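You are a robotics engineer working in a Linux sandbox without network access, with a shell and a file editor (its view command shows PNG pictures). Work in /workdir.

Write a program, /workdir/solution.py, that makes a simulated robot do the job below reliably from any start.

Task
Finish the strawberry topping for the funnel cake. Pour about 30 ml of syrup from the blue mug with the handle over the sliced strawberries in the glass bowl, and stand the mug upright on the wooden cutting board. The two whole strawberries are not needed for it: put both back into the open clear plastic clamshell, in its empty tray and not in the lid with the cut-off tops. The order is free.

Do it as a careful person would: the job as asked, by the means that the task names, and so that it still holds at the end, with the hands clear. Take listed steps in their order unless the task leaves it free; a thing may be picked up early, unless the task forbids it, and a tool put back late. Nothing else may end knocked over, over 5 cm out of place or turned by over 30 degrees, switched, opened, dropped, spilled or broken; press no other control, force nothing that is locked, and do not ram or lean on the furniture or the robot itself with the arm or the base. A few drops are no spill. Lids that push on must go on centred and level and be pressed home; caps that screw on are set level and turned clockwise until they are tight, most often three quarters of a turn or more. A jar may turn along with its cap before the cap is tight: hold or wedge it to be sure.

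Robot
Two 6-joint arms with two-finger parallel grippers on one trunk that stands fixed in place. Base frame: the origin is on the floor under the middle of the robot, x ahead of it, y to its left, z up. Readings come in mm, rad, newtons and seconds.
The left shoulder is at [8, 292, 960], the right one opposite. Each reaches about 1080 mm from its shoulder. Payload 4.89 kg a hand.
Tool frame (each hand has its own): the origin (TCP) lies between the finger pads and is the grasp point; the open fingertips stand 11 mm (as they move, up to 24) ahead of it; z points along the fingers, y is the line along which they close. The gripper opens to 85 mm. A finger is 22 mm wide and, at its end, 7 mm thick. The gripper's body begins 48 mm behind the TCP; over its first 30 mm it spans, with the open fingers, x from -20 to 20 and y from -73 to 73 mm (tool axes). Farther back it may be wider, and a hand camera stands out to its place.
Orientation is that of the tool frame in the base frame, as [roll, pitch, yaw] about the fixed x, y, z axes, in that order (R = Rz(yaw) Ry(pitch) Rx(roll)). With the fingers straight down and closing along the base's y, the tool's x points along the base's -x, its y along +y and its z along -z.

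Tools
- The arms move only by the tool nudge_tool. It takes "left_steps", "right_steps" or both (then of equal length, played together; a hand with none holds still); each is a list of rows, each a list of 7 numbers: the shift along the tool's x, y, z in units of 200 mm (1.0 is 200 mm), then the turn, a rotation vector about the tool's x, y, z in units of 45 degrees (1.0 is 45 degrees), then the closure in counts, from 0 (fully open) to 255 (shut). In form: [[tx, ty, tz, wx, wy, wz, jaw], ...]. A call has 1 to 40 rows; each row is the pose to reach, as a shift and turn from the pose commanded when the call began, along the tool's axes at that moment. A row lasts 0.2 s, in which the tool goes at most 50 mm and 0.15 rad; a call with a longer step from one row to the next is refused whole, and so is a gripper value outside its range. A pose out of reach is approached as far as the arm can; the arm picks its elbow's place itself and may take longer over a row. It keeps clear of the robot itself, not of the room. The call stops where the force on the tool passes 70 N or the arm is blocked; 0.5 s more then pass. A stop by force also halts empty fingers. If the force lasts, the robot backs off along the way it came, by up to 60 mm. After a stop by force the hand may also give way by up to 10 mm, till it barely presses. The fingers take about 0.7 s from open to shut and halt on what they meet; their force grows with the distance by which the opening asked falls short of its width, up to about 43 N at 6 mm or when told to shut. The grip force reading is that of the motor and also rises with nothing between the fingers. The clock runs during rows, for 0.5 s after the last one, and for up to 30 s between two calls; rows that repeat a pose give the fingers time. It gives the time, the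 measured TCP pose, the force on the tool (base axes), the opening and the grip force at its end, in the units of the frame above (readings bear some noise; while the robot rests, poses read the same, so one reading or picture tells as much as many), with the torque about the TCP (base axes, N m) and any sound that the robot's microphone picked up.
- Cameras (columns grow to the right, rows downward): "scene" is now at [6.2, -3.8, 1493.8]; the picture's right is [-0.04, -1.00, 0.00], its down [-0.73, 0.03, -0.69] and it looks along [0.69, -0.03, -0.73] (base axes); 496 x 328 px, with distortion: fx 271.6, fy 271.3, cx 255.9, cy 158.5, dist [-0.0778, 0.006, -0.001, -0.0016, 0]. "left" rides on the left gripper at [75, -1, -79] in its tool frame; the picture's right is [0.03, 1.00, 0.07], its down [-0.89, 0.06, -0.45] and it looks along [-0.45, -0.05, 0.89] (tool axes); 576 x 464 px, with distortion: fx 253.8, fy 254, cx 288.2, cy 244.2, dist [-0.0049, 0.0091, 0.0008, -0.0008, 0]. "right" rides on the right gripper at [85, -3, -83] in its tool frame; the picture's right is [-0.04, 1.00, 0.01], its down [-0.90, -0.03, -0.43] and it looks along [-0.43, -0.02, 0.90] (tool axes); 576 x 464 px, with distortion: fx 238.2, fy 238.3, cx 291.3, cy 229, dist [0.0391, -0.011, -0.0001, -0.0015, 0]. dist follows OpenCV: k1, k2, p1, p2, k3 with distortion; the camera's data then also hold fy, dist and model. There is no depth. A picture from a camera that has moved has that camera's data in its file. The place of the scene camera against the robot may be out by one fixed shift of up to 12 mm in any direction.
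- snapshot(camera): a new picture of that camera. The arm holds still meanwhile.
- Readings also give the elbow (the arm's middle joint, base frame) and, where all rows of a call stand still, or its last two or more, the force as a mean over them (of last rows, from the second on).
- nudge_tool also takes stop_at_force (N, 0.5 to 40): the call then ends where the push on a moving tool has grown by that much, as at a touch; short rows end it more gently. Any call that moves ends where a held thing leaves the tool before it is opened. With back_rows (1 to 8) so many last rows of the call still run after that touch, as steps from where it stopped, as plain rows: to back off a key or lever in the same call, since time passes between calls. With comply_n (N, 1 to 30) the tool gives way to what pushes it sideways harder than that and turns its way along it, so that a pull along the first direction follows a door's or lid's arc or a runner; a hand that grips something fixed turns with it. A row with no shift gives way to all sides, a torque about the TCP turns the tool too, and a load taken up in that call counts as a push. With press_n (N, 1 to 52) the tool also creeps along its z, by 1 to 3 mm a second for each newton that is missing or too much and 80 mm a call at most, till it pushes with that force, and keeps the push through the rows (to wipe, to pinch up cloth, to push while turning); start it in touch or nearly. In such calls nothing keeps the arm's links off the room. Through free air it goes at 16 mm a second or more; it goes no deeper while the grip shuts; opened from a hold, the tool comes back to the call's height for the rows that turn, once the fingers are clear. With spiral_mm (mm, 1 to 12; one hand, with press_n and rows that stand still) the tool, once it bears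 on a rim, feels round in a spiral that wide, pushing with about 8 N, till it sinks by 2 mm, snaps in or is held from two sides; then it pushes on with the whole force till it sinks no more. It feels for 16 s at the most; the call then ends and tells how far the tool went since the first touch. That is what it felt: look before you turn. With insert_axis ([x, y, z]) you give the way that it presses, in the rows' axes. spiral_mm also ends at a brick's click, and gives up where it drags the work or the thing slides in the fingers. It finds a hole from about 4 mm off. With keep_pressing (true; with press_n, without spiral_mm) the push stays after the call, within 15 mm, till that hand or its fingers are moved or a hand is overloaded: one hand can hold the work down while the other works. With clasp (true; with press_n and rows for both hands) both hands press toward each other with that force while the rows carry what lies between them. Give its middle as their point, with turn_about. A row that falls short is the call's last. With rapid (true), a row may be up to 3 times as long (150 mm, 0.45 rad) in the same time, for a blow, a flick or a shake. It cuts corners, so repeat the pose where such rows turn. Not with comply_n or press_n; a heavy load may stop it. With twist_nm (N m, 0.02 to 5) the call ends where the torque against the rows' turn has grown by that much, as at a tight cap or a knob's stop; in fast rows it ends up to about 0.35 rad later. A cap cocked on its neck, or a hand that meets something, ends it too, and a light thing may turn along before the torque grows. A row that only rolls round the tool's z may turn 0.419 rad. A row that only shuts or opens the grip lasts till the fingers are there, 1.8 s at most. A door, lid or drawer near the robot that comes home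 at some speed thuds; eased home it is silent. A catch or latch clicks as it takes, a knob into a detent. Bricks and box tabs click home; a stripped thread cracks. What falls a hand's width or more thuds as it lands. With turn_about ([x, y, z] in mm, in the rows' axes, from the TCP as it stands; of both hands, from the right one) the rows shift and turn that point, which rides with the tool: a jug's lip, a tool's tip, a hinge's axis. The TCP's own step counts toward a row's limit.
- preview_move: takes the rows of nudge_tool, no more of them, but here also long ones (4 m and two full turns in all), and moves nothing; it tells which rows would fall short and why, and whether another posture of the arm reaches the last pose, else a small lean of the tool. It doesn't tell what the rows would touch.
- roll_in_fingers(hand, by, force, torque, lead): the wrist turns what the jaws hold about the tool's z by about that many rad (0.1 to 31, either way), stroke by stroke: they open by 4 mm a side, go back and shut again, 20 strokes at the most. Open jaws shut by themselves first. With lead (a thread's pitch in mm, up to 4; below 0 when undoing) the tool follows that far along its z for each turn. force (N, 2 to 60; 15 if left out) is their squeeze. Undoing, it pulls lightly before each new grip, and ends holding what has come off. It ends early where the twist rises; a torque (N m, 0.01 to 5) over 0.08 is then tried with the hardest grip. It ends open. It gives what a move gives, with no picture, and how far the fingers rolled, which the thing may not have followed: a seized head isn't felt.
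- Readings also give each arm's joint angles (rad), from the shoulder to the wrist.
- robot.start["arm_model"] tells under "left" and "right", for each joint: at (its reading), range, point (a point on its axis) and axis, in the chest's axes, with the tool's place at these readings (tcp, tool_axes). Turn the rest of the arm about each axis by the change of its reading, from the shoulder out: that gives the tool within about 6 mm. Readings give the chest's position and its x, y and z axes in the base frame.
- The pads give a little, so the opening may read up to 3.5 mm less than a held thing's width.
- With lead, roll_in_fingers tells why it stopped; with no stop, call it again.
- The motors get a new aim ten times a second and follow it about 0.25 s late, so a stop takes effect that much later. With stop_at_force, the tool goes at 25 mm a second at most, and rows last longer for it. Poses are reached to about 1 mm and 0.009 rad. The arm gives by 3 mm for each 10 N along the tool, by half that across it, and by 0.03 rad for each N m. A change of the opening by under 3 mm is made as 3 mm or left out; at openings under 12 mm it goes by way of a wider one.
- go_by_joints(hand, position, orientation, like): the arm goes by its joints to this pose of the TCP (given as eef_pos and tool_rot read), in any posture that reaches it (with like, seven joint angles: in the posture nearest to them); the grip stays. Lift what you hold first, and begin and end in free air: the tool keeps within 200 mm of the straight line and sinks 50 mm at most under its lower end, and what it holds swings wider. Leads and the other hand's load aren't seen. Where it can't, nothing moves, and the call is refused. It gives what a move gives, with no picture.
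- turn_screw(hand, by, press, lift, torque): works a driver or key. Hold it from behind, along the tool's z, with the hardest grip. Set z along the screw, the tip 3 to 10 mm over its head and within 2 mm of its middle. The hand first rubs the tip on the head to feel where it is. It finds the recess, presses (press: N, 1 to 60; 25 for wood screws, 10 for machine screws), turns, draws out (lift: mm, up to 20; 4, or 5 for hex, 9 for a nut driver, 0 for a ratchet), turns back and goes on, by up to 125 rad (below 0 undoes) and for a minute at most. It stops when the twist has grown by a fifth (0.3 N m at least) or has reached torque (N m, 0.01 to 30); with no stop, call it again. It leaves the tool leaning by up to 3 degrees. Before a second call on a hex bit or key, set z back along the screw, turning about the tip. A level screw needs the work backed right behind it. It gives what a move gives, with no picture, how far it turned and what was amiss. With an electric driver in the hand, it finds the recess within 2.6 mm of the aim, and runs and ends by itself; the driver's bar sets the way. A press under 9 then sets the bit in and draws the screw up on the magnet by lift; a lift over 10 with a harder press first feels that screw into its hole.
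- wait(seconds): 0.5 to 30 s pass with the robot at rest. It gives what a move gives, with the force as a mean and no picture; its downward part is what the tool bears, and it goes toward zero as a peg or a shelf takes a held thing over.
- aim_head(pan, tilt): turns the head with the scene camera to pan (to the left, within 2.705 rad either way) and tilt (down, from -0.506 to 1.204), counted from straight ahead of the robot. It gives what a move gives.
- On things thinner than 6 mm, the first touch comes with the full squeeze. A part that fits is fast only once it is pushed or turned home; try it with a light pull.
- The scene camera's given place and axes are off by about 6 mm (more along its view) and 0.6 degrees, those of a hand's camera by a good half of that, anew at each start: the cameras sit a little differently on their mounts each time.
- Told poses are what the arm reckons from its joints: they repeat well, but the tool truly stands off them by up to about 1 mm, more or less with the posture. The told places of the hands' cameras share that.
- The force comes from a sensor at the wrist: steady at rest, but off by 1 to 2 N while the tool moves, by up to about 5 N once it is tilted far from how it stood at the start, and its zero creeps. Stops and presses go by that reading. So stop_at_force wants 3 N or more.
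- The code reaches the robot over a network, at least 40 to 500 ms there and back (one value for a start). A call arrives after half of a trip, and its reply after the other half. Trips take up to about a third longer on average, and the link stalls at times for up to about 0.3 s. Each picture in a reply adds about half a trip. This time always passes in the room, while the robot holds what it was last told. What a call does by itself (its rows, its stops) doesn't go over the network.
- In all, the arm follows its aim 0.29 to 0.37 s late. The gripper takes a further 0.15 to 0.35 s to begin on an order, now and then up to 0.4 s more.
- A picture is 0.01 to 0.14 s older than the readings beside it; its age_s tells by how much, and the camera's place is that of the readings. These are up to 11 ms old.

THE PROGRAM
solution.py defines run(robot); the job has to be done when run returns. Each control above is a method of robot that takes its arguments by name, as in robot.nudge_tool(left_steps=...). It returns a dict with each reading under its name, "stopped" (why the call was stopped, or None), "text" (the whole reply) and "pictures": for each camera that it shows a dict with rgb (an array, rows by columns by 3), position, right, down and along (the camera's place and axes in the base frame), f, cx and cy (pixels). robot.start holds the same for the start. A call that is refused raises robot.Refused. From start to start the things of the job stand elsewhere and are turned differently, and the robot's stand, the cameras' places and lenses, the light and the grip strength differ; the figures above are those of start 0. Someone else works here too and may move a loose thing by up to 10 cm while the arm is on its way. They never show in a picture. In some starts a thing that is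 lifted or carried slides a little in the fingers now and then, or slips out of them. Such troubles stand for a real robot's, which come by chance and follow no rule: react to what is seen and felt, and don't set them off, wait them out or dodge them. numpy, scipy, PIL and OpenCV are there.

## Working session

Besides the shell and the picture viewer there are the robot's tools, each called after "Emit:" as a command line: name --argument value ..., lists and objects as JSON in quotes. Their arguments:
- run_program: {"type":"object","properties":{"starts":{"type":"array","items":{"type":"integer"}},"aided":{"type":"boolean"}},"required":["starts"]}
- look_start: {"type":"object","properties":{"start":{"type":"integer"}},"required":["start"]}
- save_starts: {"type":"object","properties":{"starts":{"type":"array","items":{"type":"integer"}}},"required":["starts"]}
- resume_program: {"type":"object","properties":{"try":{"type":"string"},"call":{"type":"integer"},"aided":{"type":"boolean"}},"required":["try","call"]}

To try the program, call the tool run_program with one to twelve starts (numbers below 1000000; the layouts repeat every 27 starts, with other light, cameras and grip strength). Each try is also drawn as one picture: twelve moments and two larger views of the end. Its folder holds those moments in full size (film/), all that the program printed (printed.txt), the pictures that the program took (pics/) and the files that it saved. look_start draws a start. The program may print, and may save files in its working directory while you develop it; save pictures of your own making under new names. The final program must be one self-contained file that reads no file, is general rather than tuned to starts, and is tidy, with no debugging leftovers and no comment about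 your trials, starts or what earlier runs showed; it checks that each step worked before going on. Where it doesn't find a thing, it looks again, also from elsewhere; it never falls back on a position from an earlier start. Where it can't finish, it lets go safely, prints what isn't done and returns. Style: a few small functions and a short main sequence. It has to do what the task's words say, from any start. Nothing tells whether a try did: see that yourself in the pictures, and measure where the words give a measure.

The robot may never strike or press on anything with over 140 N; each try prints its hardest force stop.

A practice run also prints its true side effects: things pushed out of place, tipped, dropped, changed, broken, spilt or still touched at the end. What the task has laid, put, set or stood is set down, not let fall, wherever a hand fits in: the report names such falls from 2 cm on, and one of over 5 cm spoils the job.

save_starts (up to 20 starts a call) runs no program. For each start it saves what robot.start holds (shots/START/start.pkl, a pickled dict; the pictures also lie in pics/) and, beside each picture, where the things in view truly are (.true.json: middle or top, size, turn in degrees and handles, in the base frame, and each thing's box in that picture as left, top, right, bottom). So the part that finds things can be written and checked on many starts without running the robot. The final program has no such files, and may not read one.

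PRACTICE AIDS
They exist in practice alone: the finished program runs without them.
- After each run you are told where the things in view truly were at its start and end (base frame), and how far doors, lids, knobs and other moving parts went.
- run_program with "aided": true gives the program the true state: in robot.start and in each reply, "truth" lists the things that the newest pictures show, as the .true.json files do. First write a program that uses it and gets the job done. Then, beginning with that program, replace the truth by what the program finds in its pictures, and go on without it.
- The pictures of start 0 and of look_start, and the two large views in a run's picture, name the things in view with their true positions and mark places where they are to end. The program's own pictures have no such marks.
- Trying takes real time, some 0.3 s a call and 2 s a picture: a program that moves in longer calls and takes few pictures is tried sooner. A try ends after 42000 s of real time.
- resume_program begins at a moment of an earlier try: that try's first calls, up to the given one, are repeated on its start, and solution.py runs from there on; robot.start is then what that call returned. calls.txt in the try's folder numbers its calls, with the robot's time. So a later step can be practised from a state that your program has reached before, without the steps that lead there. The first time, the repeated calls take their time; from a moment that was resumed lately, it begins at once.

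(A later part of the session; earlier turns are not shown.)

View /workdir/dev/m.png

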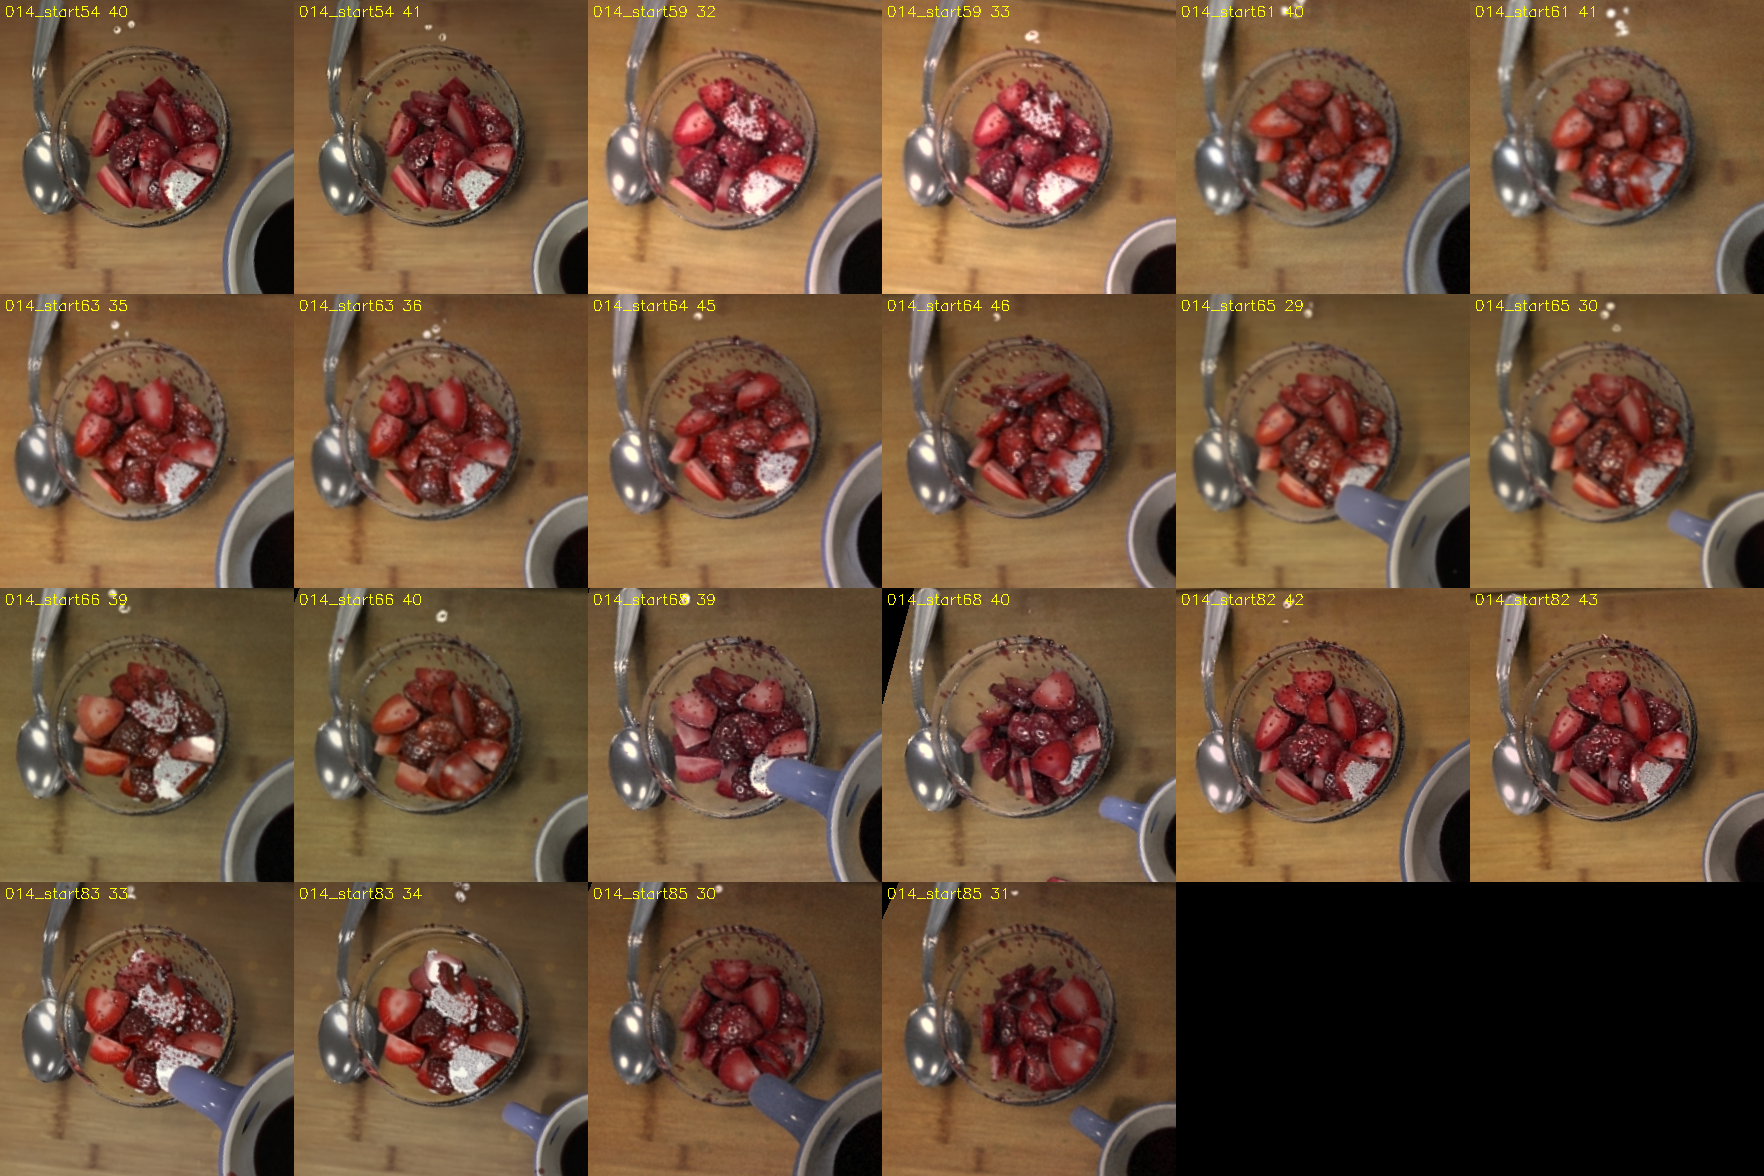

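```bash
cd /workdir && ls && ls src dev runs | head -150 && wc -l src/*
```

```text
dev
pics
runs
shots
solution.py
src
start0
dev:
base.py
build.py
bw.py
e1.py
e2.py
e3.py
e4.py
e5.py
e6.py
ik.py
inhand.py
lib.py
lk.py
m.png
m2.png
mont.py
show.py
src_v1
t1.py
t10.py
t11.py
t12.py
t13.py
t14.py
t15.py
t16.py
t17.py
t18.py
t2.py
t3.py
t4.py
t5.py
t6.py
t7.py
t8.py
t9.py
t_mug.py
tab.py
wrap.py
x1.py
x2.py

runs:
002_start5
003_start5
004_start5
005_start3
006_start27
006_start28
006_start29
006_start31
007_start29
008_start29
008_start31
009_start29
009_start31
010_start30
010_start33
010_start34
010_start35
010_start36
010_start37
010_start38
010_start39
010_start40
010_start41
010_start42
010_start43
011_start30
011_start43
012_start30
013_start30
013_start33
013_start35
013_start42
013_start54
013_start55
013_start56
013_start58
014_start54
014_start59
014_start61
014_start63
014_start64
014_start65
014_start66
014_start67
014_start68
014_start82
014_start83
014_start85

src:
a_head.py
b_mug.py
c_things.py
d_arm.py
e_pour.py
f_pack.py
  151 src/a_head.py
  113 src/b_mug.py
  105 src/c_things.py
  103 src/d_arm.py
  246 src/e_pour.py
  216 src/f_pack.py
  934 total
```

```bash
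cd /workdir && cat src/a_head.py src/b_mug.py
```

```text
"""Strawberry topping: pack the berries, pour syrup into the bowl, stand the mug on the board.

The left hand packs the strawberries; the right hand pours, and gauges the amount from the
syrup's level in its camera. Lengths are in mm and angles in rad, in the base frame.
"""
from types import SimpleNamespace

import cv2
import numpy as np
from scipy import ndimage
from scipy.optimize import least_squares
from scipy.spatial.transform import Rotation

POUR_ML = 30.0
ENOUGH_ML = 25.0                      # with less than this in the bowl, more is added
BERRIES = 2

# Sizes of the things.
COUNTER = 900.0                       # a kitchen counter's usual height; the true one is felt
MUG_HEIGHT = 95.0
MUG_RADIUS = 39.0
MUG_GLAZE = 38.4                      # radius at which the pale rim meets the blue outside
MUG_BORE = 35.1                       # inner radius
MUG_DEPTH = 88.0
BOARD_HEIGHT = 18.0
BOWL_HEIGHT = 50.0
BOWL_RADIUS = 63.0
TRAY_RIM = np.array([59.5, 91.5])     # half of its width and length
TRAY_FLOOR = np.array([47.5, 80.0])
TRAY_RIBS = (-50, -25, 0, 25, 50)
TRAY_DEPTH = 33.0
LID_OFFSET = 125.0                    # from the middle of the tray to that of the open lid

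# How the hands hold them.
LEAN = np.radians(35)                 # of the fingers, at which the camera looks straight down
SLANT = np.radians(55)                # of the hand against its arm, for looking and pouring
STRAIGHT = 0.08                       # the least slant that the wrist allows
FINGERTIPS = 11.0                     # ahead of the TCP, when open
MUG_GRIP = 24.0                       # TCP below the rim
BERRY_GRIP = 29.0                     # TCP above the counter
LIP_BACK = 15.0                       # lip before the middle of the bowl
CLEARANCE = 14.0                      # mug above the rim of the bowl
POUR_STEP = 0.003                     # tilt in each row while the syrup runs

LOOKOUTS = [(x, y) for x in (500, 800) for y in (-380, -130, 130, 380)]
UP = np.array([0.0, 0.0, 1.0])


class Trouble(Exception):
    """A step did not work out."""


# ---------------------------------------------------------------- geometry

def heading(angle):
    return np.stack([np.cos(angle), np.sin(angle), np.zeros_like(angle)], -1)


def azimuth(v):
    return np.arctan2(v[1], v[0])


def wrap(angle):
    return (angle + np.pi) % (2 * np.pi) - np.pi


def turn(rotvec):
    return Rotation.from_rotvec(rotvec).as_matrix()


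def at_height(p, z):
    return np.array([p[0], p[1], z], float)


def apart(a, b):
    """Distance in the horizontal plane."""
    return np.linalg.norm(np.asarray(a)[..., :2] - np.asarray(b)[..., :2], axis=-1)


def circle(n):
    return heading(np.arange(n) * 2 * np.pi / n)


def grid(centre, half, step):
    """Points of a horizontal square, indexed by x and y."""
    s = np.arange(-half, half + step / 2, step)
    return centre + np.stack(np.meshgrid(s, s, [0.0], indexing="ij"), -1)[:, :, 0]


def tool_axes(toward, lean=LEAN):
    """Fingers down, then leaning toward an azimuth, with the camera on top."""
    return turn(UP * toward) @ turn([0, -lean, 0]) @ np.diag([1.0, -1, -1])


# ---------------------------------------------------------------- pictures

class View:
    """A colour-balanced picture with its camera's geometry."""

    def __init__(self, picture, gains=1.0):
        self.rgb = np.ascontiguousarray(picture["rgb"] * gains, np.float32)
        self.eye = np.array(picture["position"], float)
        self.axes = np.array([picture[k] for k in ("right", "down", "along")], float)
        self.matrix = np.array([[picture["f"], 0, picture["cx"]],
                                [0, picture.get("fy", picture["f"]), picture["cy"]], [0, 0, 1]])
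        self.dist = np.array(picture.get("dist", np.zeros(5)), float)

    def pixels(self, points):
        q = (points - self.eye) @ self.axes.T
        depth = np.maximum(q[..., 2], 1e-3)
        x, y = q[..., 0] / depth, q[..., 1] / depth
        k1, k2, p1, p2, k3 = self.dist
        r2 = np.minimum(x * x + y * y, 4.0)
        radial = 1 + r2 * (k1 + r2 * (k2 + r2 * k3))
        bent = np.stack([x * radial + 2 * p1 * x * y + p2 * (r2 + 2 * x * x),
                         y * radial + 2 * p2 * x * y + p1 * (r2 + 2 * y * y)], -1)
        uv = bent * np.diag(self.matrix)[:2] + self.matrix[:2, 2]
        return np.where((r2 < 4.0)[..., None], uv, -1000.0)

    def rays(self, uv):
        flat = cv2.undistortPoints(np.array(uv, float).reshape(-1, 1, 2), self.matrix, self.dist)
        rays = np.c_[flat[:, 0], np.ones(len(flat))] @ self.axes
        return rays.reshape(np.shape(uv)[:-1] + (3,))

    def meet(self, rays, point, normal=UP):
        """Where rays meet the plane through a point."""
        return self.eye + rays * ((point - self.eye) @ normal / (rays @ normal))[..., None]

    def sample(self, image, points):
        """Values of a one-channel image at points of the room; nan outside the picture."""
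        uv = self.pixels(points)
        return ndimage.map_coordinates(np.asarray(image, np.float32), [uv[..., 1], uv[..., 0]],
                                       order=1, cval=np.nan)

    def without(self, point, radius):
        """The view with a thing in the hand blanked out."""
        sight = (point - self.eye) / np.linalg.norm(point - self.eye)
        ring = self.pixels(point + radius * np.cross(sight, circle(24) @ self.axes))
        cv2.fillConvexPoly(self.rgb, ring.astype(np.int32), (0, 0, 0))
        return self


def colour_gains(picture):
    """Gains that make the stone counter grey."""
    view = View(picture)
    stone = grid(np.array([650.0, 0.0, COUNTER]), 250, 10) * [1, 2.4, 1]
    rgb = np.stack([view.sample(view.rgb[..., k], stone).ravel() for k in range(3)], -1)
    rgb = rgb[rgb[:, 1] > np.nanmedian(rgb[:, 1]) * 0.8] + 1
    return np.median(rgb.mean(1, keepdims=True) / rgb, axis=0)


# ---------------------------------------------------------------- seeing the mug

def volume(depth):
    """Millilitres in the upright mug when the syrup stands this far below the rim."""
    return np.pi * MUG_BORE ** 2 * (MUG_DEPTH - depth) / 1000


def brim_tilt(millilitres):
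    """The tilt at which so much syrup just comes up to the lip."""
    def held(tilt):
        x = np.clip(1 - np.linspace(0, MUG_DEPTH, 1000) / np.tan(tilt) / MUG_BORE, -1, 1)
        return np.mean(np.arccos(x) - x * np.sqrt(1 - x * x)) / np.pi * volume(0)

    tilts = np.radians(np.arange(80, 5, -0.5))
    return np.interp(millilitres, [held(tilt) for tilt in tilts], tilts)


def dark_pools(view, rim_z):
    """Middles of the dark patches that could be syrup in a mug, the largest first."""
    green = cv2.GaussianBlur(view.rgb[..., 1], (0, 0), 1.0)
    dark = ndimage.binary_opening(green < 0.3 * np.percentile(green, 70), iterations=2)
    labels, count = ndimage.label(dark)
    pools = []
    for blob in (labels == k + 1 for k in range(count)):
        rows, cols = np.nonzero(blob)
        if blob[[0, -1]].any() or blob[:, [0, -1]].any():
            continue
        points = view.meet(view.rays(np.c_[cols, rows]), UP * (rim_z - MUG_DEPTH / 2))
        hull = cv2.convexHull(points[:, :2].astype(np.float32))
        middle, sides, _ = cv2.minAreaRect(hull)
        if min(sides) > 15 and 40 < max(sides) < 105:
            pools.append((min(sides), at_height(middle, rim_z - MUG_DEPTH / 2)))
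    return [middle for _, middle in sorted(pools, key=lambda pool: -pool[0])]


def syrup_edge(view, pool):
    """Rays to the line where the dark syrup meets the pale wall."""
    light = (view.rgb[..., 1] / 255) ** 2.2
    radii = np.arange(10, 62, 0.1)
    points = []
    for direction in circle(120):
        profile = view.sample(light, pool + radii[:, None] * direction)
        dark = np.median(profile[:100])
        lit = np.flatnonzero(profile > dark + 0.15 * (np.nanpercentile(profile, 85) - dark))
        if len(lit) == 0 or not 50 < lit[0] < len(radii) - 50:
            continue
        part = profile[lit[0] - 25:lit[0] + 35]
        half = (part[:10].mean() + part[-10:].mean()) / 2
        points.append(pool + radii[lit[0] - 25 + np.sum(part < half)] * direction)
    return np.reshape(points, (-1, 3)) - view.eye


def rim_edge(view, pool, rim_z):
    """Rays to the line where the pale rim meets the blue glaze."""
    red = np.log(view.rgb[..., 0] + 10)
    around = circle(120)

    def fall(points, directions):
        step = view.sample(red, points - 0.7 * directions) - view.sample(red, points + 0.7 * directions)
        return np.nan_to_num(step)

    middles = grid(at_height(pool, rim_z), 10, 1.0).reshape(-1, 1, 1, 3)
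    heights = np.arange(-22, 22.1, 2.0).reshape(1, -1, 1, 1)
    centres = middles + heights * UP
    score = np.clip(fall(centres + MUG_GLAZE * around[::3], around[::3]), -0.25, 0.25).mean(-1)
    centre = centres.reshape(-1, 3)[score.argmax()]
    near = centre + np.arange(-1.5, 1.51, 0.05)[:, None, None] * around + MUG_GLAZE * around
    steps = ndimage.gaussian_filter1d(fall(near, around), 3, axis=0)
    points = near[steps.argmax(0), np.arange(len(around))]
    return points[steps.max(0) > 0.08] - view.eye


def fit_mug(view, pool, rim_z):
    """The mug's rim, axis and depth to the syrup, from a picture that looks down into it."""
    syrup = syrup_edge(view, pool)
    if len(syrup) < 70:
        return None
    rim = rim_edge(view, pool, rim_z)

    def unpack(x):
        axis = np.array([x[3], x[4], 100.0])
        return x[:3], axis / np.linalg.norm(axis), x[5]

    def misfit(x):
        top, axis, depth = unpack(x)
        shore = view.meet(syrup, top - depth * axis) - top
        return np.r_[np.linalg.norm(view.meet(rim, top, axis) - top, axis=1) - MUG_GLAZE,
                     np.linalg.norm(np.cross(shore, axis), axis=1) - MUG_BORE]

    fit = least_squares(misfit, [pool[0], pool[1], rim_z, 0, 0, MUG_DEPTH / 2], loss="soft_l1")
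    fit = least_squares(misfit, fit.x, loss="cauchy", f_scale=0.2)
    close = np.abs(fit.fun) < 0.6
    top, axis, depth = unpack(fit.x)
    if min(close[:len(rim)].sum(), close[len(rim):].sum()) < 55 or not 5 < depth < MUG_DEPTH + 5:
        return None
    note('fit_mug', top, np.degrees(axis[:2]), round(depth, 2), close[:len(rim)].sum(), close[len(rim):].sum())  # DBG
    return SimpleNamespace(top=top, axis=axis, depth=depth, handle=handle_azimuth(view, top))


def handle_azimuth(view, top):
    """Where a narrow blue bar stands out from the mug."""
    rgb = np.log(cv2.GaussianBlur(view.rgb, (0, 0), 1.0) + 10)
    blue = rgb[..., 2] - rgb[..., :2].mean(-1)
    out = circle(180)[:, None, :]
    bar = top + out * np.arange(48, 68, 2.0)[:, None] - 15 * UP

    def strip(*offsets):
        return np.mean([view.sample(blue, bar + s * np.cross(UP, out)) for s in offsets], axis=(0, 2))

    score = np.nan_to_num(strip(-4, 0, 4) - np.maximum(strip(10, 13), strip(-10, -13)))
    return azimuth(out[score.argmax(), 0])
```

```bash
cd /workdir && cat src/c_things.py src/d_arm.py
```

```text
# ---------------------------------------------------------------- seeing the other things

def colours(view):
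    """Masks of strawberry red, leaf green and wood."""
    r, g, b = np.moveaxis(cv2.GaussianBlur(view.rgb, (0, 0), 0.8), -1, 0)
    red = (r > 1.35 * g + 8) & (r > 1.2 * b) & (r - g > 2.5 * (g - b))
    green = g > np.maximum(1.1 * r, 1.25 * b) + 3
    wood = (r > 1.3 * b + 8) & (r > g) & ~red
    return red, green, wood


def patches(view, mask, z, join):
    """Outlines of a mask on the plane at a height, with gaps of up to join bridged."""
    plan = grid(np.array([800.0, 50.0, z]), 650, 1.5)
    inside = view.sample(mask, plan) > 0.5
    labels, _ = ndimage.label(ndimage.distance_transform_edt(~inside, 1.5) <= join / 2)
    found = []
    for label, box in enumerate(ndimage.find_objects(labels), 1):
        points = plan[box][(labels[box] == label) & inside[box]]
        hull = cv2.convexHull(points[:, :2].astype(np.float32))
        m = cv2.moments(hull)
        if m["m00"] > 150:
            spread, axes = np.linalg.eigh([[m["mu20"], m["mu11"]], [m["mu11"], m["mu02"]]])
            width, length = 4 * np.sqrt(spread / m["m00"])
            found.append(SimpleNamespace(
                middle=np.array([m["m10"] / m["m00"], m["m01"] / m["m00"], z]), hull=hull,
                area=len(points) * 1.5 ** 2, width=width, length=length, along=azimuth(axes[:, 1])))
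    return sorted(found, key=lambda patch: -patch.area)


def heaps(view, z):
    """Middles of the heaps of strawberry pieces."""
    red, green, _ = colours(view)
    return [patch.middle for patch in patches(view, red | green, z, 24)
            if patch.area > 2800 and patch.width > 50 and patch.length < 200]


def berries(view, counter):
    """The single strawberries: red patches of their size that belong to no heap."""
    piles = heaps(view, counter + 18)
    return [patch for patch in patches(view, colours(view)[0], counter + 18, 8)
            if 17 < patch.width < 42 and patch.length < 58
            and all(apart(patch.middle, pile) > 80 for pile in piles)]


def bare_wood(view, z):
    """The points of the cutting board, each with the bare room around it."""
    wood = ndimage.binary_closing(colours(view)[2], iterations=2)
    boards = [patch for patch in patches(view, wood, z, 3) if 220 < patch.width < 450 and patch.length < 650]
    if not boards:
        return None
    plan = grid(boards[0].middle, 260, 2.0)
    room = ndimage.distance_transform_edt(view.sample(wood, plan) > 0.5, 2.0)
    note('board', boards[0].middle, boards[0].width, boards[0].length, room.max())  # DBG
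    return SimpleNamespace(middle=boards[0].middle, hull=boards[0].hull, points=plan[room > 0], room=room[room > 0])


def inset(board, p):
    """How far a point lies inside the board's edge; below 0 outside."""
    return cv2.pointPolygonTest(board.hull, (float(p[0]), float(p[1])), True)


def outline(half):
    """Points along the straight sides of a rectangle."""
    corners = np.array([[1, 1], [-1, 1], [-1, -1], [1, -1], [1, 1]]) * half
    return np.concatenate([np.linspace(a, b, 40)[4:-4] for a, b in zip(corners, corners[1:])])


def line_scores(view, centre, lines, yaws, slack):
    """How well a flat figure lies on thin bright lines, for each yaw and each shift in mm."""
    reach, size = 220 + slack, 2 * slack + 1
    grey = cv2.GaussianBlur(np.log(view.rgb.mean(-1) + 10), (0, 0), 0.6)
    plan = np.nan_to_num(view.sample(grey, grid(centre, reach, 1.0)))
    ridges = np.clip(plan - ndimage.median_filter(plan, 9), -0.05, 0.05)
    scores = np.zeros((len(yaws), size, size), np.float32)
    for score, yaw in zip(scores, yaws):
        for i, j in np.rint(lines @ turn(UP * yaw)[:2, :2].T + reach - slack).astype(int):
            score += ridges[i:i + size, j:j + size]
    return scores


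def find_tray(view, tops, counter):
    """The clear tray beside the lid that holds the tops, from the glints along its edges."""
    ribs = [[x, y] for x in np.linspace(-30, 30, 16) for y in TRAY_RIBS]
    floor = np.r_[outline(TRAY_FLOOR), ribs] - [LID_OFFSET, 0]
    rims = np.r_[outline(TRAY_RIM), outline(TRAY_RIM) - [LID_OFFSET, 0]]
    yaws, slack = np.radians(np.arange(360)), 35
    scores = np.max([line_scores(view, at_height(tops, z), floor, yaws, slack)
                     + line_scores(view, at_height(tops, z + TRAY_DEPTH), rims, yaws, slack)
                     for z in counter + np.array([-4, 1, 6])], axis=0)
    scores = (scores - scores.mean()) / (scores.std() + 1e-6)
    k, i, j = np.unravel_index(scores.argmax(), scores.shape)
    rival = scores[np.abs(wrap(yaws - yaws[k])) > 0.3].max()
    note('tray score', scores.max(), rival)  # DBG
    if scores.max() < max(8.5, 1.2 * rival):
        return None
    lid = at_height(tops, counter) + [i - slack, j - slack, 0]
    return SimpleNamespace(middle=lid - LID_OFFSET * heading(yaws[k]), lid=lid, axes=turn(UP * yaws[k]))


def within(points, middle, axes, half):
    """Which points lie over a rectangle."""
    return np.all(np.abs((points - middle) @ axes)[..., :2] < half, axis=-1)


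# ---------------------------------------------------------------- the arms

class Arm:
    """One arm, moved through poses (position, axes) in the base frame."""

    def __init__(self, robot, side):
        self.robot, self.side, self.jaw = robot, side, 0
        self.inward = 1 if side == "right" else -1
        self.base = np.array(robot.start["arm_model"][side]["point"][0], float)
        self.read(robot.start)
        picture = robot.start["pictures"][side]
        self.gains = colour_gains(picture)
        self.camera = (picture["position"] - self.p) @ self.R
        self.camera_error = np.zeros(3)
        self.rest = None              # the pose at which the thing in the hand can be left

    def read(self, reply):
        self.p = np.array(reply[self.side + "_eef_pos"], float)
        self.R = Rotation.from_euler("xyz", reply[self.side + "_tool_rot"]).as_matrix()
        self.gap = reply[self.side + "_finger_gap"]
        self.squeeze = reply[self.side + "_gripper_force"]

    def toward(self, p, slant=0.0):
        """The azimuth from the arm's base to a point, turned inward by a slant."""
        return azimuth(p - self.base) + self.inward * slant

    def steps(self, poses):
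        rows = [[*(p - self.p) @ self.R / 200, *Rotation.from_matrix(self.R.T @ R).as_rotvec() * 4 / np.pi]
                for p, R in poses]
        return {self.side + "_steps": [[*map(float, row), self.jaw] for row in rows]}

    def line(self, p, R=None, step=40.0):
        """Poses along a straight line; the hand turns the way round that its wrist allows."""
        R = self.R if R is None else R
        first, last = (wrap(azimuth(axes[:, 1]) + np.pi / 2 - 2 * self.inward) for axes in (self.R, R))
        swing = UP * (last - first)
        tip = Rotation.from_matrix((turn(swing) @ self.R).T @ R).as_rotvec()
        count = 1 + int(max(np.linalg.norm(p - self.p) / step, (abs(swing[2]) + np.linalg.norm(tip)) / 0.12))
        return [(self.p + k * (p - self.p), turn(k * swing) @ self.R @ turn(k * tip))
                for k in np.arange(1, count + 1) / count]

    def play(self, poses, **options):
        """Moves through the poses; returns why the arm was stopped, if it was."""
        for k in range(0, len(poses), 40):
            reply = self.robot.nudge_tool(**self.steps(poses[k:k + 40]), **options)
            self.read(reply)
            note(self.side, 'at', self.p, 'err', self.p - poses[k:k + 40][-1][0], self.gap, self.squeeze, reply[self.side + '_joint angles'], reply[self.side + '_force'], reply['stopped'])  # DBG
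            if reply["stopped"]:
                if "left the tool" in reply["stopped"]:
                    self.rest = None
                return reply["stopped"]
        return None

    def follow(self, poses):
        stopped = self.play(poses)
        if stopped or np.linalg.norm(self.p - poses[-1][0]) > 10:
            raise Trouble(stopped or "a place is out of reach")

    def go(self, p, R=None, step=40.0):
        self.follow(self.line(p, R, step))

    def lower(self, z, force=4.0, step=2.0):
        """Sinks to a height, or till the hand touches something; tells whether it did."""
        return self.play(self.line(at_height(self.p, z), step=step), stop_at_force=force) is not None

    def reaches(self, p, R):
        poses = self.line(p, R)[::-3][::-1]
        return "fall short" not in self.robot.preview_move(**self.steps(poses))["text"]

    def open_to(self, gap):
        self.jaw = int(np.clip(round(3 * (85 - gap)), 0, 255))
        self.play([(self.p, self.R)] * 3)

    def look(self):
        view = View(self.robot.snapshot(camera=self.side)["pictures"][self.side], self.gains)
        view.eye -= self.R @ self.camera_error
        return view

    def look_from(self, eye, R):
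        self.go(eye - R @ self.camera, R)
        return self.look()

    def survey(self, counter, first):
        """Views from high above the counter, beginning nearest to a point."""
        for x, y in sorted(LOOKOUTS, key=lambda place: apart(place, first)):
            eye = np.array([x, y, counter + 420])
            if abs(y - self.base[1]) < 600:
                yield self.look_from(eye, tool_axes(self.toward(eye, SLANT)))

    def set_down(self, opening):
        """Lowers the thing in the hand onto its resting place, lets go and rises."""
        p, R = self.rest
        self.go(at_height(p, max(self.p[2], p[2] + 15)), R, step=20)
        self.lower(p[2] + 10, step=5)
        self.lower(p[2] - 10, step=1.5)
        self.open_to(opening)
        self.rest = None
        self.go(self.p + 70 * UP, step=12)

    def park(self):
        self.play(self.line(np.array([400, -600 * self.inward, COUNTER + 350]), tool_axes(1.8 * self.inward, 0)))
```

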